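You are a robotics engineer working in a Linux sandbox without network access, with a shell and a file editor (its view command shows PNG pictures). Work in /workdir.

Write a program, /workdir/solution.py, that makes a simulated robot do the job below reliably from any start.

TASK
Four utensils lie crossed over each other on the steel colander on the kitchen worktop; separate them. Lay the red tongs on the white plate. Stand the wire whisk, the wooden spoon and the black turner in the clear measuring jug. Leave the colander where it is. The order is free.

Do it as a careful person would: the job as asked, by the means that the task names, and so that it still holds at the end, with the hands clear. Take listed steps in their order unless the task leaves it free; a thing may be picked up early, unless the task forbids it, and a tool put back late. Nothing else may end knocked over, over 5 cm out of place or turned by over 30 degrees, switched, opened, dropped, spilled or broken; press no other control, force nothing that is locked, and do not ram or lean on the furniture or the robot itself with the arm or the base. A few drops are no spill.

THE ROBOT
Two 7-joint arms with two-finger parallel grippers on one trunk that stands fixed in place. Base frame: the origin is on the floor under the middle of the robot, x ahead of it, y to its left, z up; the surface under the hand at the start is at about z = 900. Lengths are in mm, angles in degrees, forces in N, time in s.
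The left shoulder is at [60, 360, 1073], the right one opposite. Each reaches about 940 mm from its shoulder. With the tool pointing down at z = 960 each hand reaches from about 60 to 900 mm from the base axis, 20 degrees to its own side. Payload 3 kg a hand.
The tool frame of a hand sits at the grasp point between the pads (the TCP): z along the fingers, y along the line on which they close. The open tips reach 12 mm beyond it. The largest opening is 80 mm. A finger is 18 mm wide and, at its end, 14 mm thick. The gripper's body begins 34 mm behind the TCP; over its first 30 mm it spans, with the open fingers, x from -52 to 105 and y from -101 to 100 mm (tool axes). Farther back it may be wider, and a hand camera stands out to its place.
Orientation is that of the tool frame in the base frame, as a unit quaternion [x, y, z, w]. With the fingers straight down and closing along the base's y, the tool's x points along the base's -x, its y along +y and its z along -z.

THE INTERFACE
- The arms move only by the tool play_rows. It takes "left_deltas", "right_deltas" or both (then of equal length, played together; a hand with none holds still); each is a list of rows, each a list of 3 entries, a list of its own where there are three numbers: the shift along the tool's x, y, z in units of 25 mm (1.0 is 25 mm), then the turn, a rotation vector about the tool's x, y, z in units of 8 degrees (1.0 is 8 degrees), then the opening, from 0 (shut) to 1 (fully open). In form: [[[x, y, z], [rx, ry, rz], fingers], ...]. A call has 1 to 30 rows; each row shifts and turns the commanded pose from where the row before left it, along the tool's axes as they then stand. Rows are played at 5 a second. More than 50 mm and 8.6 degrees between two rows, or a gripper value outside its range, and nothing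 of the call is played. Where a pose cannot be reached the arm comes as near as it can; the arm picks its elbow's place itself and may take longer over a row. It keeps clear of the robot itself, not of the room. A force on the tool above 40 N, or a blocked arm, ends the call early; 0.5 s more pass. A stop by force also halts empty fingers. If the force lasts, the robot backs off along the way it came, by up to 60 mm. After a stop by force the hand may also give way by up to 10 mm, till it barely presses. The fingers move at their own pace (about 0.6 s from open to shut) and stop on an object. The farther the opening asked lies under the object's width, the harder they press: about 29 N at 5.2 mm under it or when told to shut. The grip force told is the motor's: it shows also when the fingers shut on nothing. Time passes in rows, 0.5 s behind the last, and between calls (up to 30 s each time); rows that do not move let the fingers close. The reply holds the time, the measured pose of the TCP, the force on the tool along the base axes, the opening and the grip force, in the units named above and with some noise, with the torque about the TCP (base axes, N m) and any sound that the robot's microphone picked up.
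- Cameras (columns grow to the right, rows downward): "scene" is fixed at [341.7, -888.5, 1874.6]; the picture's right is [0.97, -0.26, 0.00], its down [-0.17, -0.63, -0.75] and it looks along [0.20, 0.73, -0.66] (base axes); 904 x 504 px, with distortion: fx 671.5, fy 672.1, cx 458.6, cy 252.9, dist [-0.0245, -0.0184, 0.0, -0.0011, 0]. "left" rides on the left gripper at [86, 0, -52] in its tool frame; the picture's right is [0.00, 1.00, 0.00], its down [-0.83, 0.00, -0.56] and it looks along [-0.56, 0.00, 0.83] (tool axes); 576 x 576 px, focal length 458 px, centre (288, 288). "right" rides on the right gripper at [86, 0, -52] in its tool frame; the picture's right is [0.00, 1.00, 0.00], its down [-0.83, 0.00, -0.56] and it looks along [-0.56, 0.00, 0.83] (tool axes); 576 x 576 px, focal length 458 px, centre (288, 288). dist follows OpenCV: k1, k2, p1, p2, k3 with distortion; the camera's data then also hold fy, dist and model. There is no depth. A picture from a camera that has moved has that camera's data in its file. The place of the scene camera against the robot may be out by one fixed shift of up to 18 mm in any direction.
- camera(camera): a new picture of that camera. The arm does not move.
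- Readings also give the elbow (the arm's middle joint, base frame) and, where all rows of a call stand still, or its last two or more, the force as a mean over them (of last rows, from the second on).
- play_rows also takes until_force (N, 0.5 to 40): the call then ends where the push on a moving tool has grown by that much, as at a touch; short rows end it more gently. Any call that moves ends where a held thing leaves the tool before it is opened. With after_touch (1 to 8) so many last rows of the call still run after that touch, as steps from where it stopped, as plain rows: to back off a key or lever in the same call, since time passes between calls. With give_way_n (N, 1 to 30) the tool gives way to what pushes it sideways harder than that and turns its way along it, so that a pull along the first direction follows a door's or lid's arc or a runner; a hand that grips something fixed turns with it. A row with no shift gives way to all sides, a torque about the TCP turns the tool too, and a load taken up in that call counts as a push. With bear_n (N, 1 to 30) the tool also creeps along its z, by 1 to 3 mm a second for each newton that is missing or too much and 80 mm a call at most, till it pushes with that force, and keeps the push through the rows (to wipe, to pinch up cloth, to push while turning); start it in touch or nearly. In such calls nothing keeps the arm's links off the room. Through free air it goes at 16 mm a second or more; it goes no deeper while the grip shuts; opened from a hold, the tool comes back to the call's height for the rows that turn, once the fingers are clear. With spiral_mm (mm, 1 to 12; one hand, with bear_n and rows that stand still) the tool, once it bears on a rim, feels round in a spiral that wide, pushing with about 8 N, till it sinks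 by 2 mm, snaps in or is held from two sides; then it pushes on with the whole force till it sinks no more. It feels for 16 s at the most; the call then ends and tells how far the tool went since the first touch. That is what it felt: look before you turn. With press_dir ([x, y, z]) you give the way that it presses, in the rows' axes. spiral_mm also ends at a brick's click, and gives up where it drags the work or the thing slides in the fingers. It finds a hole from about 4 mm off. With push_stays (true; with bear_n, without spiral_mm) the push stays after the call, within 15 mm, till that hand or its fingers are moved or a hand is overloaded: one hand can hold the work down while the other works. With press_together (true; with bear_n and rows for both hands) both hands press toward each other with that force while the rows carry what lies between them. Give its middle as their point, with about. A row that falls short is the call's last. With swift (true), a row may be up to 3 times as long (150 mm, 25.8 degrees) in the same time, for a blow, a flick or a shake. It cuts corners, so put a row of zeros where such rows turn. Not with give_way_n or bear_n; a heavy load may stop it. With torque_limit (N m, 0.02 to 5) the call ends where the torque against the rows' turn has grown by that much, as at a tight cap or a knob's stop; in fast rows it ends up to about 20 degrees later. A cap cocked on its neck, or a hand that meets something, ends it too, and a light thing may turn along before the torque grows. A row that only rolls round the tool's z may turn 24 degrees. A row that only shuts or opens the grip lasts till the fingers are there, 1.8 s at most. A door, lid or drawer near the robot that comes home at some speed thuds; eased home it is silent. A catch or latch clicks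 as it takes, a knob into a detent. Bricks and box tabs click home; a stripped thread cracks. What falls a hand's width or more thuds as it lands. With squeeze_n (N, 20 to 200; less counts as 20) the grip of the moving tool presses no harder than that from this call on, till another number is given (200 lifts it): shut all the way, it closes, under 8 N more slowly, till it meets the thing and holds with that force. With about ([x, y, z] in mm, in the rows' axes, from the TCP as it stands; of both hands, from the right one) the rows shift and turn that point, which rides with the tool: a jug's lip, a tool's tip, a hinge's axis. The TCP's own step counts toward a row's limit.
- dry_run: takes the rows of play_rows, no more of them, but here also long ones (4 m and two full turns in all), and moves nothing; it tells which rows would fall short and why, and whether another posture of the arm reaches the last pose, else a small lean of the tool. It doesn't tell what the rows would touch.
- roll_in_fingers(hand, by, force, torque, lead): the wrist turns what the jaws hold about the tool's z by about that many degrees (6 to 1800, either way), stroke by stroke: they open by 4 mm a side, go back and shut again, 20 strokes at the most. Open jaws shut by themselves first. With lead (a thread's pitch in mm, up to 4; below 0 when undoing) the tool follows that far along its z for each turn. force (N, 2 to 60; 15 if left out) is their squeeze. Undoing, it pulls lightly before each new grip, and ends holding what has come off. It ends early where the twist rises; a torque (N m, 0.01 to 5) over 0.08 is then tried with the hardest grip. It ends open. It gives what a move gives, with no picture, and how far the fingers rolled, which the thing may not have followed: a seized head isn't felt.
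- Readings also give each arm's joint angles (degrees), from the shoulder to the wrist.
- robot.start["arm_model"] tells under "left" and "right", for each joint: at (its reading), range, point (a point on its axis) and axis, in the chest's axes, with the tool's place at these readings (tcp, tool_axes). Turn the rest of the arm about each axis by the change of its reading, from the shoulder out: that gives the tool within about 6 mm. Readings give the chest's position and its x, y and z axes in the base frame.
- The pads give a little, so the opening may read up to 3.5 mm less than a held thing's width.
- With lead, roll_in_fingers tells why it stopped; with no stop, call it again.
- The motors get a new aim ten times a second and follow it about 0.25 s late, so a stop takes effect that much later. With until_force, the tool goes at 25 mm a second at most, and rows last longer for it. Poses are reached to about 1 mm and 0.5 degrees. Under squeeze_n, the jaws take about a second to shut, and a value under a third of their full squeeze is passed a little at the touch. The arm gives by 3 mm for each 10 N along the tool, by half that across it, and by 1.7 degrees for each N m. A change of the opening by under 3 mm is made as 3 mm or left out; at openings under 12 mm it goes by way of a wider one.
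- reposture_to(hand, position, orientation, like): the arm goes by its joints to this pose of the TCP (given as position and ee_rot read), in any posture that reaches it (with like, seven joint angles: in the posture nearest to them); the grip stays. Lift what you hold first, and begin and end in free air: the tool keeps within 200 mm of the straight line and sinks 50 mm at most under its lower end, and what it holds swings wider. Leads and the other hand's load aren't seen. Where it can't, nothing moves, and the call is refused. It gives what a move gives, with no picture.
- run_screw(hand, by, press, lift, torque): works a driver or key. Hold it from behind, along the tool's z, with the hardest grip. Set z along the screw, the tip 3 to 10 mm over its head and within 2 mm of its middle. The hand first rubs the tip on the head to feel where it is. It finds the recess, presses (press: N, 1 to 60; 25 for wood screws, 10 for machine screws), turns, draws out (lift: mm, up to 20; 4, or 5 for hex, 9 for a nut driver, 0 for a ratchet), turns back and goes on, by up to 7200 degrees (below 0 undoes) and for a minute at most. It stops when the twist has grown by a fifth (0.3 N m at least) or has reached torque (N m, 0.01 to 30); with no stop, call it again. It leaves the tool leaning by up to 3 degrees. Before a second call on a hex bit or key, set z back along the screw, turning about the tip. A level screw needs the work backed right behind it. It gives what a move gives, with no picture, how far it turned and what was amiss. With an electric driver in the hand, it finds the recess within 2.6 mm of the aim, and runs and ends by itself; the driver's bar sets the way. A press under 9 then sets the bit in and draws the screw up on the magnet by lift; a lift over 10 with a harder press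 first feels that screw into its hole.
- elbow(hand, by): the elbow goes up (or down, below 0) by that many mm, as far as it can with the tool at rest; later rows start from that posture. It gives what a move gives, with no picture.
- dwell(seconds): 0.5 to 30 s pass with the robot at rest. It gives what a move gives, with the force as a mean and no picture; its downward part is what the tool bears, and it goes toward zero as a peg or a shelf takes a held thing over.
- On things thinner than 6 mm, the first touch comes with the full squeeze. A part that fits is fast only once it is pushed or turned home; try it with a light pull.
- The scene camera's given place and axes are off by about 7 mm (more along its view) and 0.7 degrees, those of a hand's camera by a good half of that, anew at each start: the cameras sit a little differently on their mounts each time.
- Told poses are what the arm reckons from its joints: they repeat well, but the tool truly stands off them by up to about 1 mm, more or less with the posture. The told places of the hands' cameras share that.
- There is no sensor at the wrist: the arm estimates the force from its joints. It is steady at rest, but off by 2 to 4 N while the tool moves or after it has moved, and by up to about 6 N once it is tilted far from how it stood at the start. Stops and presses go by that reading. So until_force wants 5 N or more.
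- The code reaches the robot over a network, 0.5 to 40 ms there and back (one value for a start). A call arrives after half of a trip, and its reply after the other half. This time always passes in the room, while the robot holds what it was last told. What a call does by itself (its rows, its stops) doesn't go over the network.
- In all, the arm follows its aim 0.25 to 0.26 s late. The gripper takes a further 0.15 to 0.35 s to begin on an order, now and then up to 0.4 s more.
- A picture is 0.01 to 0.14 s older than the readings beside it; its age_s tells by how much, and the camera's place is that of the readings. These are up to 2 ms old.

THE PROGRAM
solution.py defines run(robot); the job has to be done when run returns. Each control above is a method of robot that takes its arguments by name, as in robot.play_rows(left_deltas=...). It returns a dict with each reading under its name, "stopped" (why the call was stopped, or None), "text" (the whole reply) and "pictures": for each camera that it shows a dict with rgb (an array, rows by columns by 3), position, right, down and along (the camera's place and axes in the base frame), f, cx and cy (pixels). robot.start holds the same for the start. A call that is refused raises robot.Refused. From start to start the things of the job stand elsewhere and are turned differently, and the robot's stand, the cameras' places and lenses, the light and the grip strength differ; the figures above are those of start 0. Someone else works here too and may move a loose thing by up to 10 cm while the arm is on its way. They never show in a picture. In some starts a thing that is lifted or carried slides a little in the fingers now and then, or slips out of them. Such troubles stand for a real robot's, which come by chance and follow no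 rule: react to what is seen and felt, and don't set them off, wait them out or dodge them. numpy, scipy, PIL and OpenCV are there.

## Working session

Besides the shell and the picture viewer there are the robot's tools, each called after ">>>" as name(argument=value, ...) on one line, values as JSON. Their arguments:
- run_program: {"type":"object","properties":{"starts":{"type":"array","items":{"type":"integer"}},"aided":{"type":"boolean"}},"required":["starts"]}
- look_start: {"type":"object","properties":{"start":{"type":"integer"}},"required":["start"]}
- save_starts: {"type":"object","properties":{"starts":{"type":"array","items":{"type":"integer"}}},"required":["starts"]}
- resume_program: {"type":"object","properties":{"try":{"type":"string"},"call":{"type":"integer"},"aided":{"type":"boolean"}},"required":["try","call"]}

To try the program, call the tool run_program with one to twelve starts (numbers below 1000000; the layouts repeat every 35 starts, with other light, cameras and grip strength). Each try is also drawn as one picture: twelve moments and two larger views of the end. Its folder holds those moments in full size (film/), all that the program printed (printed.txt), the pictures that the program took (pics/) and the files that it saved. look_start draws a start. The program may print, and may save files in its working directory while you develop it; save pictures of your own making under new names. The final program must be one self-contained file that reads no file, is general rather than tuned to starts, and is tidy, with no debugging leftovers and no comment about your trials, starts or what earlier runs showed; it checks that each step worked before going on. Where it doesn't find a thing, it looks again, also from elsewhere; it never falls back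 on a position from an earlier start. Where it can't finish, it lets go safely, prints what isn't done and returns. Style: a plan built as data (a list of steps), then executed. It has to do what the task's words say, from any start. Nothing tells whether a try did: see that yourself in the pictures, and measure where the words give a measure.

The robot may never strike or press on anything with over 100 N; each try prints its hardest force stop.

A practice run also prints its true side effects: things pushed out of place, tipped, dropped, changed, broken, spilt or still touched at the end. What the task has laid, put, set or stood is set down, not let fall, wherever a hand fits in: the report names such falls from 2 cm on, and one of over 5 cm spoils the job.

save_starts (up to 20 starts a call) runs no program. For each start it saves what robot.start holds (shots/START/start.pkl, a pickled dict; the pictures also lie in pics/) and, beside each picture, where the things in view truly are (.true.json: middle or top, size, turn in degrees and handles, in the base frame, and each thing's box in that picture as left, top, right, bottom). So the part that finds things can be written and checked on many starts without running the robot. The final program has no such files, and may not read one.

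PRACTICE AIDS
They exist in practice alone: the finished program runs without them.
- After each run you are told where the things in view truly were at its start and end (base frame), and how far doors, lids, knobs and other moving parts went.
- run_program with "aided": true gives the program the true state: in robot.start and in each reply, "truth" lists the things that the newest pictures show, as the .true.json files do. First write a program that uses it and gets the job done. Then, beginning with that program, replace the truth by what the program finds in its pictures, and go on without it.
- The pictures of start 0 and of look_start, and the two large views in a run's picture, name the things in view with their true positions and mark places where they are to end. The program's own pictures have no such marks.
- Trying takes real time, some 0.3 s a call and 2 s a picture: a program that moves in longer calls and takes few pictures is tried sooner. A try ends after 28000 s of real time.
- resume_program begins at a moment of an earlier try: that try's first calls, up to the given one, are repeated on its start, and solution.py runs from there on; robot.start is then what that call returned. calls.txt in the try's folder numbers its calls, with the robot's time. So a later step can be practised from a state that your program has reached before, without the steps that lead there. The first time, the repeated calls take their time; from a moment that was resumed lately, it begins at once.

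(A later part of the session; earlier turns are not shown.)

```bash
cd /workdir; sed -n 1,420p solution.py
```

```text
"""Clear four utensils off a colander: the tongs onto the plate, the others into the measuring jug.

Lengths are in mm and angles in degrees.  Poses are 4 x 4 matrices in the robot's base frame.
"""
from collections import Counter, defaultdict
from dataclasses import dataclass, field, replace
from functools import cache
from itertools import product

import cv2
import numpy as np
from scipy.spatial.transform import Rotation

HANDS = ("left", "right")
CAMERAS = (*HANDS, "scene")
OTHER = {"left": "right", "right": "left"}
UP = np.array([0.0, 0.0, 1.0])


class Trouble(Exception):
    """A step did not work out; the message says why."""


class Change(Trouble):
    """Things are not as the plan took them to be, but they are in sight: a new plan is all that it takes."""


class Astray(Trouble):
    """An arm has come to another posture than was planned."""


# ---------------------------------------------------------------------------------- geometry

def dot(a, b):
    return np.einsum("...i,...i->...", a, b)


def unit(v):
    return v / np.sqrt(dot(v, v) + 1e-18)[..., None]


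def heading(angle):
    a = np.radians(angle)
    return np.stack([np.cos(a), np.sin(a), np.zeros_like(a)], -1)


def turn(axes, *angles):
    """Rotation matrices from Euler angles, which may be arrays."""
    angles = np.stack(np.broadcast_arrays(*angles), -1).astype(float)
    flat = Rotation.from_euler(axes, angles.reshape(-1, len(axes)), degrees=True).as_matrix()
    return flat.reshape(angles.shape[:-1] + (3, 3))


def pose(position=(0, 0, 0), rotation=np.eye(3)):
    position = np.asarray(position, float)
    out = np.zeros(np.broadcast_shapes(position.shape[:-1], rotation.shape[:-2]) + (4, 4))
    out[..., :3, :3], out[..., :3, 3], out[..., 3, 3] = rotation, position, 1
    return out


def inverse(poses):
    back = np.swapaxes(poses[..., :3, :3], -1, -2)
    return pose(-(back @ poses[..., :3, 3:])[..., 0], back)


def apply(poses, points):
    """Points (n, 3) carried by poses (..., 4, 4): (..., n, 3)."""
    return points @ np.swapaxes(poses[..., :3, :3], -1, -2) + poses[..., None, :3, 3]


def shifted(poses, offset):
    return pose(poses[..., :3, 3] + offset, poses[..., :3, :3])


def angle_between(a, b):
    return np.degrees(np.arccos(np.clip(dot(unit(a), unit(b)), -1, 1)))


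def realigned(old, new):
    """The pose old with the origin and the x axis of new, turned no more than that takes."""
    return pose(new[:3, 3], Rotation.align_vectors([new[:3, 0]], [old[:3, 0]])[0].as_matrix() @ old[:3, :3])


def on_axis(at, *distances):
    """Points along the x axis of a pose."""
    return at[:3, 3] + np.outer(distances, at[:3, 0])


def grid(*axes):
    """All combinations of the values along the axes, one flat array for each axis."""
    return [a.ravel() for a in np.meshgrid(*axes, indexing="ij")]


def in_batches(function, rows, size):
    """function(rows), worked out for so many rows at a time to spare memory."""
    return np.concatenate([function(rows[first:first + size]) for first in range(0, max(len(rows), 1), size)])


def beads(start, end, radius, count):
    """A row of balls (x, y, z, radius)."""
    return [(*p, radius) for p in np.linspace(start, end, count)]


# ---------------------------------------------------------------------------------- the arms

UPPER_ARM, FOREARM, ELBOW_OFFSET, WRIST_OFFSET, TOOL_LENGTH = 316.0, 384.0, 82.5, 88.0, 207.0
LINKS = [(0, 0, 0), (0, 0, -1), (0, UPPER_ARM, 1), (ELBOW_OFFSET, 0, 1),      # offset, length, sine of the twist
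         (-ELBOW_OFFSET, FOREARM, -1), (0, 0, 1), (WRIST_OFFSET, 0, 1)]
FLANGE = pose((0, 0, TOOL_LENGTH), turn("z", 180))
JOINT_SENSE = {"left": np.array([-1, 1, -1, -1, -1, -1, -1]), "right": np.array([1, 1, 1, -1, 1, -1, 1])}
JOINT_ZERO = np.array([0, 0, 0, 0, 0, 180, 0])

# Balls that cover each link of the right arm, in that link's frame.  The left arm is its mirror image.
LINK_BALLS = [
    beads((0, 0, -290), (0, 0, -120), 75, 3) + [(0, -70, 0, 62)],
    [(0, 0, 0, 66), (0, 0, 70, 62), (0, -110, 0, 62), (0, -180, 0, 62)],
    [(0, 0, -80, 62), (40, 25, -35, 60), (82, 55, 0, 58)],
    [(0, 0, 0, 60), (0, 0, 55, 58), (-45, 45, 25, 60), (-82, 95, 0, 62)],
    [(0, 0, -230, 62), (0, 25, -185, 58), (0, 60, -145, 42), (0, 82, -105, 36), (0, 88, -60, 38),
     (0, 78, 0, 54), (0, 35, 0, 54)],
    [(0, 0, 5, 54), (45, 5, 0, 54), (88, 38, 0, 52), (88, -15, 0, 52)],
    [(0, 0, 80, 50)] + beads((0, -55, 82), (0, 55, 82), 34, 2),
]
# The gripper's body, the block on its back and the camera on its stalk, in the tool frame.
HAND_BALLS = np.array(
    beads((0, -86, -52), (0, 86, -52), 20, 11) + beads((0, -76, -80), (0, 76, -80), 33, 6)
    + beads((-40, 0, -66), (-40, 0, -92), 20, 2) + [(90, 0, -56, 25)] + beads((68, 0, -70), (42, 0, -88), 13, 3))


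def finger_balls(opening):
    side = [(x, y, 9, 3) for x in (-6.5, 6.5) for y in (2.5, 11.5)]
    side += [(x, y, z, r) for x in (-3, 3) for y, z, r in ((7, 4, 8), (8, -6, 9), (12, -18, 11), (15, -29, 12))]
    return np.array([(x, s * (opening / 2 + y), z, r) for s in (-1, 1) for x, y, z, r in side])


class Arm:
    """Kinematics of one arm.  Joint angles are as the robot reads them, and may come in batches."""

    def __init__(self, hand, start):
        model = start["arm_model"][hand]
        self.hand = hand
        self.sense = JOINT_SENSE[hand]
        self.shoulder = np.add(start["chest position"], model["point"][0])
        self.low, self.high = np.array(model["range"], float).T
        side = -1 if hand == "left" else 1
        self.centres = [np.array(link)[:, :3] * ((1, 1, side) if i % 2 else (1, side, 1))
                        for i, link in enumerate(LINK_BALLS)]

    def frames(self, joints):
        """The frames of the seven links and of the tool."""
        q = np.radians(np.asarray(joints, float) * self.sense + JOINT_ZERO)
        cos, sin = np.cos(q), np.sin(q)
        out = np.empty(q.shape[:-1] + (8, 4, 4))
        last = pose(self.shoulder)
        for i, (offset, length, twist) in enumerate(LINKS):
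            step = np.zeros(q.shape[:-1] + (4, 4))
            across, along = (2, 1) if twist else (1, 2)
            step[..., 0, 0], step[..., 0, 1], step[..., 0, 3], step[..., 3, 3] = cos[..., i], -sin[..., i], offset, 1
            step[..., across, 0], step[..., across, 1] = (twist or 1) * sin[..., i], (twist or 1) * cos[..., i]
            step[..., along, 2], step[..., along, 3] = -twist or 1, (-twist or 1) * length
            last = out[..., i, :, :] = last @ step
        out[..., 7, :, :] = last @ FLANGE
        return out

    def tool(self, joints):
        return self.frames(joints)[..., 7, :, :]

    def balls(self, joints):
        """The centres of the links' balls, and the tool's pose."""
        frames = self.frames(joints)
        parts = [apply(frames[..., i, :, :], centres) for i, centres in enumerate(self.centres)]
        return np.concatenate(parts, -2), frames[..., 7, :, :]

    def slack(self, joints):
        """How far the nearest joint is from its stop."""
        return np.minimum(joints - self.low, self.high - joints).min(-1)

    def postures(self, tools, step=6.0, slack=7.0):
        """Postures that reach the tool poses, swept over the last joint: (index of the pose, joints)."""
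        index, last = grid(np.arange(len(tools)), np.arange(self.low[6] + slack, self.high[6] - slack, step))
        flange = (tools @ inverse(FLANGE))[index]
        q7 = np.radians(last * self.sense[6])[:, None]
        x6, y6 = np.cos(q7) * flange[:, :3, 0] - np.sin(q7) * flange[:, :3, 1], -flange[:, :3, 2]
        reach = flange[:, :3, 3] - WRIST_OFFSET * x6 - self.shoulder
        l1, l2 = np.hypot(UPPER_ARM, ELBOW_OFFSET), np.hypot(FOREARM, ELBOW_OFFSET)
        stretched = np.arctan2(ELBOW_OFFSET, UPPER_ARM) + np.arctan2(ELBOW_OFFSET, FOREARM)
        found = []
        with np.errstate(invalid="ignore"):
            q4 = -stretched - np.arccos((dot(reach, reach) - l1 ** 2 - l2 ** 2) / (2 * l1 * l2))
            s4, c4 = np.sin(q4)[:, None], np.cos(q4)[:, None]
            side = UPPER_ARM * s4 + ELBOW_OFFSET * (c4 - 1)
            ahead = UPPER_ARM * c4 - ELBOW_OFFSET * s4 + FOREARM
            rx, ry = dot(reach, x6), dot(reach, y6)
            for wrist in (1, -1):
                q6 = np.arctan2(rx, ry) + wrist * np.arccos(ahead[:, 0] / np.hypot(rx, ry))
                s6, c6 = np.sin(q6)[:, None], np.cos(q6)[:, None]
                y4, x5 = s6 * x6 + c6 * y6, c6 * x6 - s6 * y6
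                x4 = (reach - ahead * y4) / side
                z4 = np.cross(x4, y4)
                q5 = np.arctan2(-dot(x5, z4), dot(x5, x4))
                x3, z3 = c4 * x4 - s4 * y4, s4 * x4 + c4 * y4
                for k in (1, -1):
                    q = np.stack([np.arctan2(k * z3[:, 1], k * z3[:, 0]), k * np.arccos(z3[:, 2]),
                                  np.arctan2(-k * z4[:, 2], -k * x3[:, 2]), q4, q5, q6, q7[:, 0]], -1)
                    q = ((np.degrees(q) - JOINT_ZERO) * self.sense - self.low) % 360 + self.low
                    good = (self.slack(q) >= slack) & (q[:, 3] > np.degrees(stretched) + slack)
                    found.append((index[good], q[good]))
        return np.concatenate([f[0] for f in found]), np.concatenate([f[1] for f in found])

    def follow(self, joints, tools):
        """The posture that the least joint motion gives for nearby tool poses, and whether it gets there."""
        q = np.array(joints, float)
        for _ in range(10):
            frames = self.frames(q)
            tool = frames[..., 7, :, :]
            twist = np.cross(tool[..., :3, :3], tools[..., :3, :3], axis=-2).sum(-1) / 2
            error = np.concatenate([(tools[..., :3, 3] - tool[..., :3, 3]) / 300, twist], -1)
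            if np.abs(error).max(initial=0) < 3e-4:
                break
            axes = frames[..., :7, :3, 2] * self.sense[:, None]
            lever = (tool[..., None, :3, 3] - frames[..., :7, :3, 3]) / 300
            jac = np.concatenate([np.cross(axes, lever), axes], -1)
            gram = np.swapaxes(jac, -1, -2) @ jac + 1e-3 * np.eye(6)
            change = np.degrees(jac @ np.linalg.solve(gram, error[..., None]))[..., 0]
            change /= np.maximum(np.abs(change).max(-1, keepdims=True) / 12, 1)
            q = np.clip(q + change, self.low + 1, self.high - 1)
        return q, np.abs(error).max(-1) < 4e-3


# ---------------------------------------------------------------------------------- the things

TOP = 900.0                                     # height of the worktop
WORKTOP = (-588.0, -603.0)                      # its front edge (x) and its edge at the hob (y)
# Kitchen frame: origin under the corner of the back wall and the side panel, x into the wall, y into the panel.
FURNITURE = np.array([
    [(-610, -3000, 0), (500, 0, TOP)], [(-650, -3000, 0), (500, 0, 885)],         # worktop and hob, knobs below
    [(-4, -3000, 0), (500, 1500, 3000)], [(-3000, -3000, 0), (500, -1500, 3000)],  # walls
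    [(-604, -2, 0), (500, 1500, 3000)], [(-658, 18, 0), (500, 1500, 3000)],       # side panel, fridge
    [(-700, 52, 0), (-600, 98, 1300)],                                            # fridge handles
    [(-334, -3000, 1387), (500, 0, 3000)], [(-380, -3000, 1425), (500, 0, 3000)],  # cupboard and hood, microwave
    [(-450, -3000, 1650), (500, -560, 3000)], [(-3000, -3000, 0), (500, 1500, 760)]], float)
UNSEEN_THINGS = np.array([(-640, -1100, 0), (0, 0, 1100)], float)                 # shunned till they are found
TRUNK = np.array(beads((-20, 0, 1100), (-20, 0, 1600), 110, 6))                   # the robot's own, in the base frame

RIM_RADIUS = 118.0                              # the colander; its ears lie along its own x
COLANDER_WALL = np.array([(0, 922), (48, 922), (82, 946), (103, 980), (111, 1022), (RIM_RADIUS - 2, 1023)], float)
COLANDER_EARS = np.array([b for s in (-1, 1) for b in beads((145 * s, -26, 1021), (145 * s, 26, 1021), 5, 7)
                          + beads((120 * s, -30, 1021), (140 * s, -30, 1021), 5, 3)
                          + beads((120 * s, 30, 1021), (140 * s, 30, 1021), 5, 3)])
COLANDER_BULK = np.array([(*60 * heading(way)[:2], 975, 44) for way in np.arange(0.0, 360, 45)])
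UNSEEN_PILE = np.array([(*r * heading(way)[:2], 1050, 45) for r in (50, 115, 180) for way in np.arange(0.0, 360, 20)])
JUG_FOOT, JUG_MOUTH, JUG_FLOOR, JUG_RIM = 49.5, 59.5, 905.0, 1045.0       # its handle lies along its own x
JUG_WALL = np.array([(0, JUG_FLOOR - 2), (JUG_FOOT - 1, JUG_FLOOR - 2), (JUG_MOUTH - 1, JUG_RIM - 2)])
JUG_HANDLE = np.array(beads((68, 0, 1032), (94, 0, 1028), 11, 3) + beads((96, 0, 1010), (96, 0, 935), 11, 5)
                      + [(-64, 0, 1038, 8)])
PLATE_RADIUS, PLATE_RIM = 115.0, 924.0
PLATE_WALL = np.array([(0, 906), (70, 906), (PLATE_RADIUS - 2, PLATE_RIM - 2)])
VESSELS = {"colander": (COLANDER_WALL, COLANDER_EARS), "jug": (JUG_WALL, JUG_HANDLE), "plate": (PLATE_WALL, None)}


@dataclass
class Utensil:
    """In a utensil's frame x runs from the handle's end to the head, and z is up when it lies flat."""
    length: float
    balance: float          # where its weight acts
    slope: float            # by how much the head stands up on a flat top
    is_round: bool          # whether the fingers may come from any side
    balls: np.ndarray
    grips: list             # places for the fingers: (x, z, width)
    faces: tuple = (0,)     # the turns about x in which it can lie, as far as they differ


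def tongs_balls(spread):
    arms = [b for s in (-1, 1) for z in (-5, 5)
            for b in beads((40, 6 * s, z), (226, s * (4 + 0.77 * spread), z), 6, 14)]
    heads = [b for s in (-1, 1) for z in (-7, 7)
             for b in beads((238, s * (4 + 0.82 * spread), z), (278, s * (4 + spread), z), 8, 4)]
    return np.array([(8, 0, 0, 9), (25, 0, -7, 10), (25, 0, 7, 10)] + arms + heads)


UTENSILS = {
    "tongs": Utensil(287, 130, 0, False, tongs_balls(28), [(x, 0, 10 + 0.21 * x) for x in range(55, 216, 10)]),
    "whisk": Utensil(
        293, 130, 4.7, True,
        np.array([(4, 0, 0, 5)] + beads((17, 0, 0), (112, 0, 0), 10.5, 9)
                 + [(x, 0, 0, r) for x, r in ((126, 9), (140, 11), (155, 14), (172, 18), (190, 22), (212, 26),
                                              (235, 29), (252, 29), (272, 21))]),
        [(x, 0, 20) for x in range(28, 109, 10)]
        + [(x, 0, w) for x, w in ((140, 20), (152, 24), (164, 30), (175, 37), (190, 44), (202, 48), (215, 52),
                                  (230, 56), (240, 58), (250, 58))]),
    "spoon": Utensil(
        299, 165, 0.5, True,
        np.array(beads((6, 0, 0), (214, 0, 0), 6.5, 22)
                 + [(x, y * w, 2, 8) for x, w in ((228, 8), (243, 14), (258, 16), (274, 14), (289, 5))
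                    for y in (-1, 0, 1)]),
        [(x, 0, 12) for x in range(21, 205, 10)] + [(258, 1, 48)]),
    "turner": Utensil(
        327, 150, 1.0, False,
        np.array([b for y in (-4, 4) for b in beads((9, y, 0), (117, y, 2), 7.5, 10)]
                 + beads((128, 0, 4), (190, 0, 6), 5, 8) + beads((199, 0, 5), (226, 0, -2), 5, 4)
                 + [(x, y * w, -5, 6) for x, w in ((238, 20), (252, 32), (270, 32), (288, 32), (305, 32), (321, 30))
                    for y in (-1, -0.5, 0, 0.5, 1)]),
        [(x, 1, 21) for x in range(22, 115, 10)] + [(x, 5, 9.5) for x in range(141, 202, 10)], (0, 180)),
}


@dataclass
class Layout:
    """Where things are known to be."""
    kitchen: np.ndarray = None
    things: dict = field(default_factory=dict)

# ---------------------------------------------------------------------------------- clearances

FAR = 60.0                                      # gaps are not measured beyond this
LINK_RADII = np.array([b[3] for link in LINK_BALLS for b in link], float)
LINK_OF_BALL = np.array([i for i, link in enumerate(LINK_BALLS) for _ in link])
LINK_SPARE = 6.0                                # the links keep this much more room than the hand


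def ball_gap(points, balls):
    """Distance of points (..., 3) from a set of balls."""
    def exact(some):
        square = dot(some, some)[:, None] - 2 * some @ own.T + dot(own, own)
        return (np.sqrt(np.maximum(square, 0)) - balls[:, 3]).min(1)

    centre = balls[:, :3].mean(0)
    flat, own = points.reshape(-1, 3) - centre, balls[:, :3] - centre
    gap = np.linalg.norm(flat, axis=1) - (np.linalg.norm(own, axis=1) + balls[:, 3]).max()
    near = gap < FAR + 70
    gap[near] = in_batches(exact, flat[near], 1000)
    return gap.reshape(points.shape[:-1])


def vessel_gap(points, centre, wall):
    """Distance of points from a thin round vessel whose wall is given as (radius, height) corners."""
    r, z = np.hypot(points[..., 0] - centre[0], points[..., 1] - centre[1]), points[..., 2]
    gap = np.maximum(r - wall[:, 0].max(), z - wall[:, 1].max())
    near = gap < FAR + 70
    spot = np.stack([r[near], z[near]], -1)[:, None] - wall[:-1]
    run = np.diff(wall, axis=0)
    share = np.clip(dot(spot, run) / dot(run, run), 0, 1)
    gap[near] = np.linalg.norm(spot - share[..., None] * run, axis=-1).min(1)
    return gap - 2


def free_sight(kitchen, eyes, sights):
    """At what multiple of each sight (..., 3) from its eye the furniture begins."""
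    local = inverse(kitchen)
    eyes, sights = eyes @ local[:3, :3].T + local[:3, 3], sights @ local[:3, :3].T + 1e-9
    sides = (FURNITURE + [[15], [-15]] - eyes[..., None, None, :]) / sights[..., None, None, :]
    near, far = sides.min(-2).max(-1), sides.max(-2).min(-1)
    return np.where((near > 0) & (near < far), near, 9999).min(-1)


def placed(balls, at):
    return np.column_stack([apply(at, balls[:, :3]), balls[:, 3]])


@dataclass
class Obstacles:
    """What a moving arm and its load must keep clear of."""
    kitchen: np.ndarray
    vessels: list = field(default_factory=list)      # (centre, wall)
    clusters: list = field(default_factory=list)     # arrays of balls
    boxes: tuple = tuple(FURNITURE)

    def gap(self, points, radii):
        """The least gap of each set of balls (..., n, 3)."""
        local = ((points - self.kitchen[:3, 3]) @ self.kitchen[:3, :3]).astype(np.float32)
        x, y, z = (np.ascontiguousarray(local[..., i]) for i in range(3))
        gap = np.full(points.shape[:-1], np.inf, np.float32)
        for low, high in np.array(self.boxes, np.float32):
            out = [np.maximum(np.maximum(a - v, v - b), 0) for v, a, b in zip((x, y, z), low, high)]
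            np.minimum(gap, out[0] ** 2 + out[1] ** 2 + out[2] ** 2, out=gap)
        gap = np.sqrt(gap)
        for centre, wall in self.vessels:
            gap = np.minimum(gap, vessel_gap(points, centre, wall))
        for balls in self.clusters:
            gap = np.minimum(gap, ball_gap(points, balls))
        return np.minimum((gap - radii).min(-1), FAR)

    def gap_at(self, poses, balls):
        gap = in_batches(lambda some: self.gap(apply(some, balls[:, :3]), balls[:, 3]), poses.reshape(-1, 4, 4), 400)
        return gap.reshape(poses.shape[:-2])


def surroundings(layout, without=(), extra=()):
    """The obstacles of a layout, leaving out the things named."""
    obstacles = Obstacles(layout.kitchen, [], [TRUNK, *extra])
    for name, (wall, handles) in VESSELS.items():
        at = layout.things.get(name)
        if at is None:
            obstacles.boxes += (UNSEEN_THINGS,)
            continue
        if name not in without:
            obstacles.vessels.append((at[:2, 3], wall))
        if handles is not None:
            obstacles.clusters.append(placed(handles, at))
    if "colander" in layout.things and not without and layout.things.keys().isdisjoint(UTENSILS):
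        obstacles.clusters.append(placed(UNSEEN_PILE, layout.things["colander"]))
    obstacles.clusters += [placed(UTENSILS[name].balls, at) for name, at in layout.things.items()
                           if name in UTENSILS and name not in without]
    return obstacles


def hand_balls(opening):
    return np.concatenate([HAND_BALLS, finger_balls(opening)])


def elbow_room(arm, links):
    """As a gap, how far the elbow is from lying on its side below the wrist: the robot won't go to such postures."""
    elbow, wrist = (links[:, np.argmax(LINK_OF_BALL == link)] - arm.shoulder for link in (3, 5))
    across = unit(np.cross(wrist, UP))
    roll = np.degrees(np.arctan2(np.abs(dot(elbow, across)), dot(elbow, np.cross(across, unit(wrist)))))
    return np.maximum(3 * (73 - roll), 0.75 * (104 - (wrist - elbow)[:, 2]))


def link_gap(arm, joints, obstacles, carried):
    """The least gap of the links from the obstacles and from the carried balls (tool frame)."""
```

```bash
cd /workdir; cat > dev/unused.py <<'EOF'
import ast,re,collections
src=open('solution.py').read()
tree=ast.parse(src)
words=collections.Counter(re.findall(r'[A-Za-z_]\w*',src))
for n in ast.walk(tree):
    if isinstance(n,(ast.FunctionDef,ast.ClassDef)) and words[n.name]<2: print('unused def',n.name,n.lineno)
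    if isinstance(n,(ast.Import,ast.ImportFrom)):
        for a in n.names:
            if words[(a.asname or a.name)]<2: print('unused import',a.name)
for n in tree.body:
    if isinstance(n,ast.Assign):
        for t in ast.walk(n):
            if isinstance(t,ast.Name) and isinstance(t.ctx,ast.Store) and words[t.id]<2: print('unused const',t.id)
for f in ast.walk(tree):
    if isinstance(f,ast.FunctionDef):
        st={t.id for t in ast.walk(f) if isinstance(t,ast.Name) and isinstance(t.ctx,ast.Store)}|{a.arg for a in f.args.args}
        ld={t.id for t in ast.walk(f) if isinstance(t,ast.Name) and isinstance(t.ctx,ast.Load)}
        for x in st-ld-{'_','self'}: print('unused local',f.name,x,f.lineno)
print(max(len(l) for l in src.splitlines()))
EOF
python3 dev/unused.py; grep -n "truth\|open(\|pickle\|print(" solution.py
```

```text
120
2240:            print(f"Planning anew: {change}.")
2243:            print(f"Trouble in {step.action}: {trouble}.")
2259:    print("Not done: " + ", ".join(left) if left else "All four utensils are in place.")
```

```bash
cd /workdir; cat src/p8_job.py | head -420
```

```text
# ---------------------------------------------------------------------------------- the job

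GOALS = {"tongs": "plate", "whisk": "jug", "spoon": "jug", "turner": "jug"}
TOUCH = 10.0                # force at which a move near things is given up
SLIGHT = 14.0               # a change that moves the hand up to this far is made up for without planning anew
RINGS = {"colander": [(165, 1035)], "plate": [(145, 925)], "jug": [(55, 900), (95, 1045), (120, 1150)]}
SEARCH_SPOTS = [(-440, -450), (-440, -150), (-150, -150), (-150, -450), (-420, -800), (-170, -800)]     # kitchen frame


def slope_liking(best):
    """The cost of looking down at another slope than the best."""
    return lambda sights: ((np.degrees(np.arcsin(-sights[:, 2])) - best) / 25) ** 2


def rings(centre, sizes):
    """Points on level circles (radius, height) round a centre."""
    return centre + np.concatenate([radius * heading(np.arange(0, 360, 45.0)) + height * UP
                                    for radius, height in sizes])


def stray(tool, planned):
    """The farthest that any part of the hand stands from where it was to be."""
    balls = hand_balls(40)[:, :3]
    return np.linalg.norm(apply(tool, balls) - apply(planned, balls), axis=1).max()


class Job:
    """The actions that a plan is made of.  Each raises Trouble if it did not work."""

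    def __init__(self, robot):
        self.rig = Rig(robot)
        self.layout = Layout()
        self.eyes = Eyes(self.rig, self.layout)
        self.rng = np.random.default_rng(0)
        self.route = None           # how the present utensil is to be moved
        self.visit = None           # the part of that route which is under way
        self.held = None            # the utensil's name, while it is in a hand
        self.in_hand = None         # its pose in the tool frame, as last seen
        self.way_back = None        # a hand that is in among the things, and the pose to which it can draw back
        self.in_doubt = True        # whether everything has to be looked at before work goes on
        self.failures = Counter()
        self.detours = Counter()    # how often each utensil was laid down for a new grasp
        self.too_far = set()        # the utensils that are hard to reach as things lie now
        self.bars = {}              # for a utensil that has to wait, those that it would bar from inside the jug
        self.slid = set()           # those that have been tried for bringing another nearer
        self.bad_grasps = defaultdict(list)         # where along each utensil a grasp has failed

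    # ------------------------------------------------------------------ moving

    def holds(self, hand):
        return self.held is not None and hand == self.route.pick.hand

    def load(self, hand):
        """Balls round the hand and what it holds, in the tool frame."""
        if self.holds(hand):
            return np.concatenate([hand_balls(self.route.pick.grasp.width), held_balls(self.held, self.in_hand)])
        return hand_balls(self.rig.asked[hand])

    def swing(self):
        """How far the held utensil has turned in the fingers."""
        return angle_between(self.in_hand[:3, 0], self.route.pick.grasp.in_hand[:3, 0])

    def body(self, hand):
        return np.concatenate([self.rig.body(hand), placed(self.load(hand), self.rig.tool(hand)) + [0, 0, 0, 10]])

    def path(self, hand, goal, others=()):
        obstacles = surroundings(self.layout, extra=others)
        held = (self.held, self.in_hand, self.swing() > 15) if self.holds(hand) else None
        return safe_path(self.rig.arms[hand], self.rig.joints(hand), goal, obstacles, self.load(hand), self.rng, held)

    def travel(self, hand, goals):
        """Go to the first of these postures to which there is a way; gives whether there was one."""
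        for berth in (0, 30, 60):
            others = [self.body(OTHER[hand]) + [0, 0, 0, berth]]
            path = next(filter(None, (self.path(hand, goal, others) for goal in goals[:4])), None)
            if path is None:
                break
            try:
                self.check_move(hand, self.rig.swing(hand, path, 35 - berth / 3))
                return True
            except (Astray, self.rig.robot.Refused):
                continue
        return False

    def enter(self, name, visit):
        """Post the idle hand and go to where the visit begins.  If that hand bars the way, it stands aside first."""
        hand, self.visit = visit.hand, visit
        self.post_observer(name)
        if not self.travel(hand, [visit.entry]):
            path = self.path(hand, visit.entry)
            if path is None:
                raise Trouble(f"no way for the {hand} arm")
            self.post_observer(name, np.concatenate([joint_line(a, b)[::15] for a, b in zip(path, path[1:])]))
            self.check_move(hand, self.rig.swing(hand, path, 25))
            self.post_observer(name)
        self.way_back = hand, self.rig.tool(hand)

    def glide(self, hand, target, **options):
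        self.check_move(hand, self.rig.glide(hand, target, **options))

    def check_move(self, hand, stopped):
        if self.holds(hand) and self.rig.width(hand) < 3:
            name, self.held = self.held, None
            self.way_back = self.way_back and (hand, backed(self.rig.tool(hand), APPROACH))
            raise Trouble(f"the {name} slipped out of the fingers")
        if stopped:
            raise Trouble(f"the {hand} arm was stopped: {stopped}")

    def release(self, at):
        """Open as wide as there is room for and draw back, leaving the utensil to come to rest at this pose."""
        hand, opening = self.route.pick.hand, self.route.pick.grasp.opening
        way_out, obstacles = backed(self.rig.tool(hand), np.linspace([0], [APPROACH], 4)), surroundings(self.layout)
        while opening < 80 and obstacles.gap_at(way_out, finger_balls(opening + 4)).min() > 5:
            opening += 4
        self.eyes.set_down.add(self.held)
        self.layout.things[self.held], self.held, self.way_back = at, None, None
        self.rig.fingers(hand, opening)
        self.glide(hand, way_out[-1], speed=40)

    # ------------------------------------------------------------------ looking

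    def place_of(self, name):
        if name not in self.layout.things:
            raise Trouble(f"the {name} is not in sight")
        return self.layout.things[name]

    def look(self, *needed):
        """Follow all things in new pictures.  Those needed must not have gone from where they were."""
        done = [name for name in GOALS if self.is_done(name)]
        self.eyes.renew_views()
        if self.held:
            self.see_in_hand()
        self.eyes.follow_all()
        self.in_doubt |= not all(map(self.is_done, done))
        for name in self.eyes.missed.intersection(needed):
            raise Trouble(f"the {name} is no longer where it was")

    def see_in_hand(self):
        """Find how the held utensil lies in the fingers, from two sides if one leaves a doubt or it has swung far."""
        hand, old = self.route.pick.hand, self.in_hand
        self.in_hand, sure = self.eyes.find_in_hand(hand, self.held, old)
        if not sure or self.swing() > 30:
            self.post_observer(self.held, [self.rig.joints(hand)], elsewhere=True)
            self.eyes.add_views([OTHER[hand]])
            self.in_hand, _ = self.eyes.find_in_hand(hand, self.held, old)

    def outline(self, vessel):
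        """Points that span a vessel and what lies on it or stands in it."""
        return rings(self.place_of(vessel)[:3, 3], RINGS[vessel])

    def nearer_hand(self, points):
        free = [hand for hand in HANDS if not self.holds(hand)]
        return min(free, key=lambda hand: np.linalg.norm(self.rig.arms[hand].shoulder - points.mean(0)))

    def watch(self, hand, points, liking, keep_out=()):
        """Bring the hand's camera to where it shows the points, clear of keep_out; gives whether it got there."""
        if self.rig.asked[hand] < 80 and surroundings(self.layout).gap_at(self.rig.tool(hand), finger_balls(80)) > 8:
            self.rig.fingers(hand, 80)
        others = [self.body(OTHER[hand]), *keep_out]
        blockers = np.concatenate(keep_out or others) - [0, 0, 0, 25]
        if "colander" in self.layout.things:
            blockers = np.concatenate([blockers, placed(COLANDER_BULK, self.layout.things["colander"])])
        obstacles = surroundings(self.layout, extra=[balls + [0, 0, 0, 25] for balls in others])
        return self.travel(hand, look_postures(self.rig.arms[hand], self.rig.mounts[hand], points, blockers, liking,
                                               obstacles, self.rig.joints(hand)))

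    def second_opinion(self, hand, points):
        """Look at the points from another side than the other hand does."""
        other = unit(points.mean(0) - self.rig.camera(OTHER[hand])[:3, 3])
        from_above = slope_liking(55)
        self.watch(hand, points, lambda sights: from_above(sights) + 4 * shortfall(angle_between(sights, other), 70))

    def post_observer(self, name, way=(), elsewhere=False):
        """Let the idle hand watch the present visit from the side, clear of it and of the other arm's postures way."""
        visit, idle, length = self.visit, OTHER[self.visit.hand], UTENSILS[name].length
        raised = self.rig.tool(visit.hand) @ self.in_hand if elsewhere else shifted(visit.at, visit.rise)
        points = np.concatenate([on_axis(visit.at, 0, 70, 140), on_axis(raised, 0, 40, 80, 140, length)])
        keep_out = [self.rig.body(visit.hand, joints) for joints in (visit.entry, visit.exit, *way)]
        keep_out.append(placed(UTENSILS[name].balls, raised) * [1, 1, 1, 0] + [0, 0, 0, 25])
        present = unit(points.mean(0) - self.rig.camera(idle)[:3, 3])

        def liking(sights):
            return (slope_liking(48)(sights) + 3 * shortfall(np.abs(sights @ visit.tool[:3, 1]), 0.7)
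                    + 12 * elsewhere * shortfall(angle_between(sights, present), 55))

        self.watch(idle, points, liking, keep_out)
        body = self.rig.body(idle, spare=0)
        if (ball_gap(body[:, :3], np.concatenate(keep_out)) < body[:, 3]).any():
            raise Trouble(f"the {idle} arm cannot make way")

    def look_around(self, names):
        """Look from elsewhere for as long as any of these things is missing."""
        for spot in apply(self.layout.kitchen, np.column_stack([SEARCH_SPOTS, np.zeros(len(SEARCH_SPOTS))])):
            missing = [name for name in names if name not in self.layout.things]
            if not missing:
                return
            points = rings(spot, [(170, TOP)])
            hand = self.nearer_hand(points)
            self.watch(hand, points, slope_liking(65))
            self.eyes.add_views([hand, "scene"])
            self.eyes.update(missing)

    def find_kitchen(self):
        """Find the worktop; if need be, the hands turn where they are to show more."""
        starts = {hand: self.rig.tool(hand) for hand in HANDS}
        for twist in (0, 30, -30):
            if twist:
                for hand in HANDS:
                    self.glide(hand, starts[hand] @ pose(rotation=turn("z", twist)), until_force=TOUCH)
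                self.eyes.add_views()
            if self.eyes.find_kitchen():
                return
        raise Trouble("the worktop is not in sight")

    # ------------------------------------------------------------------ actions

    def back_off(self):
        """Draw a hand that is in among the things back the way it came."""
        if self.way_back:
            (hand, tool), self.way_back = self.way_back, None
            if not self.held:
                self.rig.fingers(hand, self.route.pick.grasp.opening)
            self.glide(hand, tool, until_force=2 * TOUCH)

    def find_vessels(self):
        self.eyes.renew_views()
        if self.layout.kitchen is None:
            self.find_kitchen()
        self.eyes.update(VESSELS)
        self.look_around(VESSELS)

    def survey(self):
        """Find everything from close by."""
        jug, colander = self.outline("jug"), self.outline("colander")
        hand = self.nearer_hand(jug)
        if any(goal == "jug" and self.is_done(name) for name, goal in GOALS.items()):
            self.watch(hand, jug, slope_liking(55))
            self.second_opinion(OTHER[hand], jug)
            self.eyes.add_views([OTHER[hand]])
        else:
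            self.watch(hand, jug[:16], slope_liking(70))
        self.watch(OTHER[hand], colander, slope_liking(55))
        self.eyes.add_views(HANDS)
        self.second_opinion(hand, colander)
        self.eyes.add_views([hand])
        self.eyes.update()
        self.eyes.adjust()
        self.look_around([name for name in LOOKING_ORDER if not self.failures[name] > 2])
        self.in_doubt = False

    def goal_places(self, name):
        for vessel in VESSELS:
            self.place_of(vessel)
        later = [other for other in self.left_to_do() if other != name and other in self.layout.things]
        return goal_places(name, self.layout, self.rig.arms, later)

    def detour_cost(self, name, goal):
        """The extra cost of laying the utensil on a spare spot; below nothing if it has to wait, or would not go in."""
        detours = self.detours[name]
        if (self.must_wait(name) and not detours) or (self.held and self.failures[name] > 1 + 2 * detours):
            return -FAR
        return goal.cost.min(initial=FAR) + REGRASP_COST * ((1.5 if self.held else 1) + 2 * detours)

    def choose_route(self, name):
        """Choose a grasp and a place: at the goal if a grasp serves for that, else on a spare spot.

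        A grasp from the side could push the utensil off what it lies on, and is left as the last resort.
        """
        self.place_of(name)
        goal = self.goal_places(name)
        if goal.bars and name not in self.bars:
            self.bars[name] = goal.bars
            raise Change(f"in the jug, the {name} would bar the way to the {goal.bars[0]}")
        routes = transfers(self.rig.arms, name, self.layout, goal, self.detour_cost(name, goal), self.bad_grasps[name])
        if (not routes or angle_between(routes[0].pick.tool[:3, 2], -UP) > 60) and name not in self.too_far:
            self.too_far.add(name)
            raise Change(f"it is hard to reach the {name}")
        if not routes:
            raise Trouble(f"no hand can take the {name} now")
        self.route = routes[0]

    def choose_slide(self, name):
        """Choose a grasp and a shift by which this utensil brings what lies on it nearer."""
        self.too_far.clear()
        self.slid.add(name)
        routes = slides(self.rig.arms, name, self.lying_on(name)[0], self.layout)
        if not routes:
            raise Change(f"the {name} cannot bring anything nearer")
        self.route = routes[0]

    def grasp_for(self, places):
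        """The grasp to reckon with.  A utensil that hangs down in the fingers swings back as it is laid flat."""
        grasp, along = self.route.pick.grasp, inverse(self.in_hand)[0, 3]
        slide = on_axis(self.in_hand, along)[0] - on_axis(grasp.in_hand, along)[0]
        return replace(grasp, in_hand=self.in_hand if places.where == "jug" else shifted(grasp.in_hand, slide))

    def choose_place(self, name):
        """Choose anew where to set the held utensil down: at its goal if the grasp allows, else on a spare spot."""
        hand, goal, routes = self.route.pick.hand, self.goal_places(name), []
        spots = spare_places(name, self.layout, self.rig.arms.values())
        for places, extra in ((goal, 0), (spots, self.detour_cost(name, goal))):
            grasp = self.grasp_for(places)
            places.rises += apart(name, grasp.in_hand, self.in_hand) * UP
            routes += [Route(self.route.pick, visit, places, visit.cost + extra) for visit in place_options(
                self.rig.arms[hand], name, grasp, places, surroundings(self.layout), self.rig.joints(hand))]
        if not routes:
            raise Trouble(f"no place for the {name} as it is held")
        self.route = min(routes, key=lambda route: route.cost)

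    def approach(self, name):
        """Bring the open hand before the utensil, and correct the grasp by what is seen from there."""
        pick = self.route.pick
        self.rig.fingers(pick.hand, pick.grasp.opening)
        self.enter(name, pick)
        self.look(name, *VESSELS)
        at = realigned(pick.at, self.place_of(name))
        tool = at @ inverse(pick.grasp.met)
        room = grasping_gap(tool[None], [pick.grasp], name == "tongs", surroundings(self.layout, (name,)))[0]
        if stray(tool, pick.tool) > SLIGHT or room < -1:
            self.way_back = None
            raise Change(f"the {name} does not lie as it seemed to")
        self.route.pick = replace(pick, at=at, tool=tool, leave=shifted(tool, (pick.leave - pick.tool)[:3, 3]))

    def grip(self, name):
        pick, hand = self.route.pick, self.route.pick.hand
        self.bad_grasps[name].append(pick.grasp.along)
        self.glide(hand, backed(pick.tool, APPROACH - 12))
        self.glide(hand, pick.tool, until_force=TOUCH)
        self.rig.fingers(hand, 0)
        if self.rig.width(hand) < 3:
            raise Trouble(f"the fingers shut on nothing at the {name}")
        self.held, self.in_hand = name, pick.grasp.in_hand
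        del self.layout.things[name]
        self.too_far.clear()

    def slide(self, name):
        """Slide the gripped utensil over the rim, raised just enough to bear what lies on it, and let go."""
        pick, shift = self.route.pick, -self.route.place.rise
        for offset in (BEARING * UP, shift + BEARING * UP):
            if self.rig.glide(pick.hand, shifted(pick.tool, offset), speed=20, until_force=TOUCH):
                break
        moved = (self.rig.tool(pick.hand) - pick.tool)[:3, 3] * [1, 1, 0]
        self.rig.glide(pick.hand, shifted(pick.tool, moved), speed=20, until_force=TOUCH)
        self.release(shifted(pick.at, moved))
        self.bad_grasps[name].pop()
        self.look()

    def lift(self, name):
        """Lift the gripped utensil, the higher for as long as it sinks in the fingers."""
        hand = self.route.pick.hand
        self.glide(hand, self.route.pick.leave, speed=40)
        self.way_back = None
        for _ in range(3):
            obstacles, before = surroundings(self.layout, extra=[self.body(OTHER[hand])]), self.in_hand
            self.glide(hand, headroom(self.rig.arms[hand], self.rig.joints(hand), obstacles, self.load(hand)))
            self.look()
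            if angle_between(self.in_hand[:3, 0], before[:3, 0]) < 6:
                break
        self.bad_grasps[name].pop()

    def drift(self):
        """How far the vessel for which the route is bound has moved since the route was chosen."""
        places = self.route.places
        return self.place_of(places.where)[:3, 3] - places.centre if places.where in VESSELS else np.zeros(3)

    def aim(self, name):
        """The tool pose at which to let go, or None if the utensil or its goal is too far from what was planned."""
        place, places = self.route.place, self.route.places
        at, in_hand = shifted(place.at, self.drift()), self.grasp_for(places).in_hand
        way_down = shifted(at, np.outer(np.linspace(0.2, 1, 5), place.rise))
        room = surroundings(self.layout, (places.where,)).gap_at(way_down, UTENSILS[name].balls).min()
        tool, sag = at @ inverse(in_hand), apart(name, in_hand, self.in_hand)
        return tool if stray(tool, place.tool) <= SLIGHT and room > -3 and sag < place.rise[2] - 45 else None

    def line_up(self, name):
        """Bring the held utensil part of the way down onto its place; gives the tool pose at which to let go."""
        hand = self.route.pick.hand
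        for _ in range(6):
            if self.aim(name) is None:
                self.back_off()
                self.choose_place(name)
            self.enter(name, self.route.place)
            where, rise = self.route.places.where, self.route.place.rise
            self.look(where)
            if (tool := self.aim(name)) is None:
                continue
            self.way_back = hand, shifted(tool, rise)
            self.glide(hand, shifted(tool, rise))
            self.glide(hand, shifted(tool, 0.6 * rise), until_force=TOUCH)
            self.look(where)
            if (tool := self.aim(name)) is not None:
                return tool
        raise Trouble(f"the {name} could not be lined up")

    def put(self, name):
        """Set the held utensil down; in the jug it is let go only once it is seen to reach down into it."""
        tool = self.line_up(name)
        hand, places = self.route.pick.hand, self.route.places
        self.glide(hand, shifted(tool, 0.5 * self.route.place.rise), until_force=TOUCH)
        stopped = self.rig.glide(hand, tool, until_force=TOUCH)
        self.check_move(hand, stopped if stray(self.rig.tool(hand), tool) > SLIGHT else None)
        at = shifted(self.route.place.at, self.drift())
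        if places.where == "jug":
            self.look()
            at = self.rig.tool(hand) @ self.in_hand
            if not self.is_at_goal(name, at):
                raise Trouble(f"the {name} did not go down into the jug")
            at = settled(name, self.place_of("jug"), lean_way(self.place_of("jug"), at))
        self.release(at)
        self.detours[name] += places.where not in VESSELS
        self.look()

    def inspect(self, name):
        """Look from close by at the utensil that was set down, and see whether it is at its goal."""
        place, where = self.route.place, self.route.places.where
        points = self.outline(where) if where in VESSELS else on_axis(place.at, -40, UTENSILS[name].length + 40)
        self.second_opinion(place.hand, points)
        self.look(*GOALS)
```

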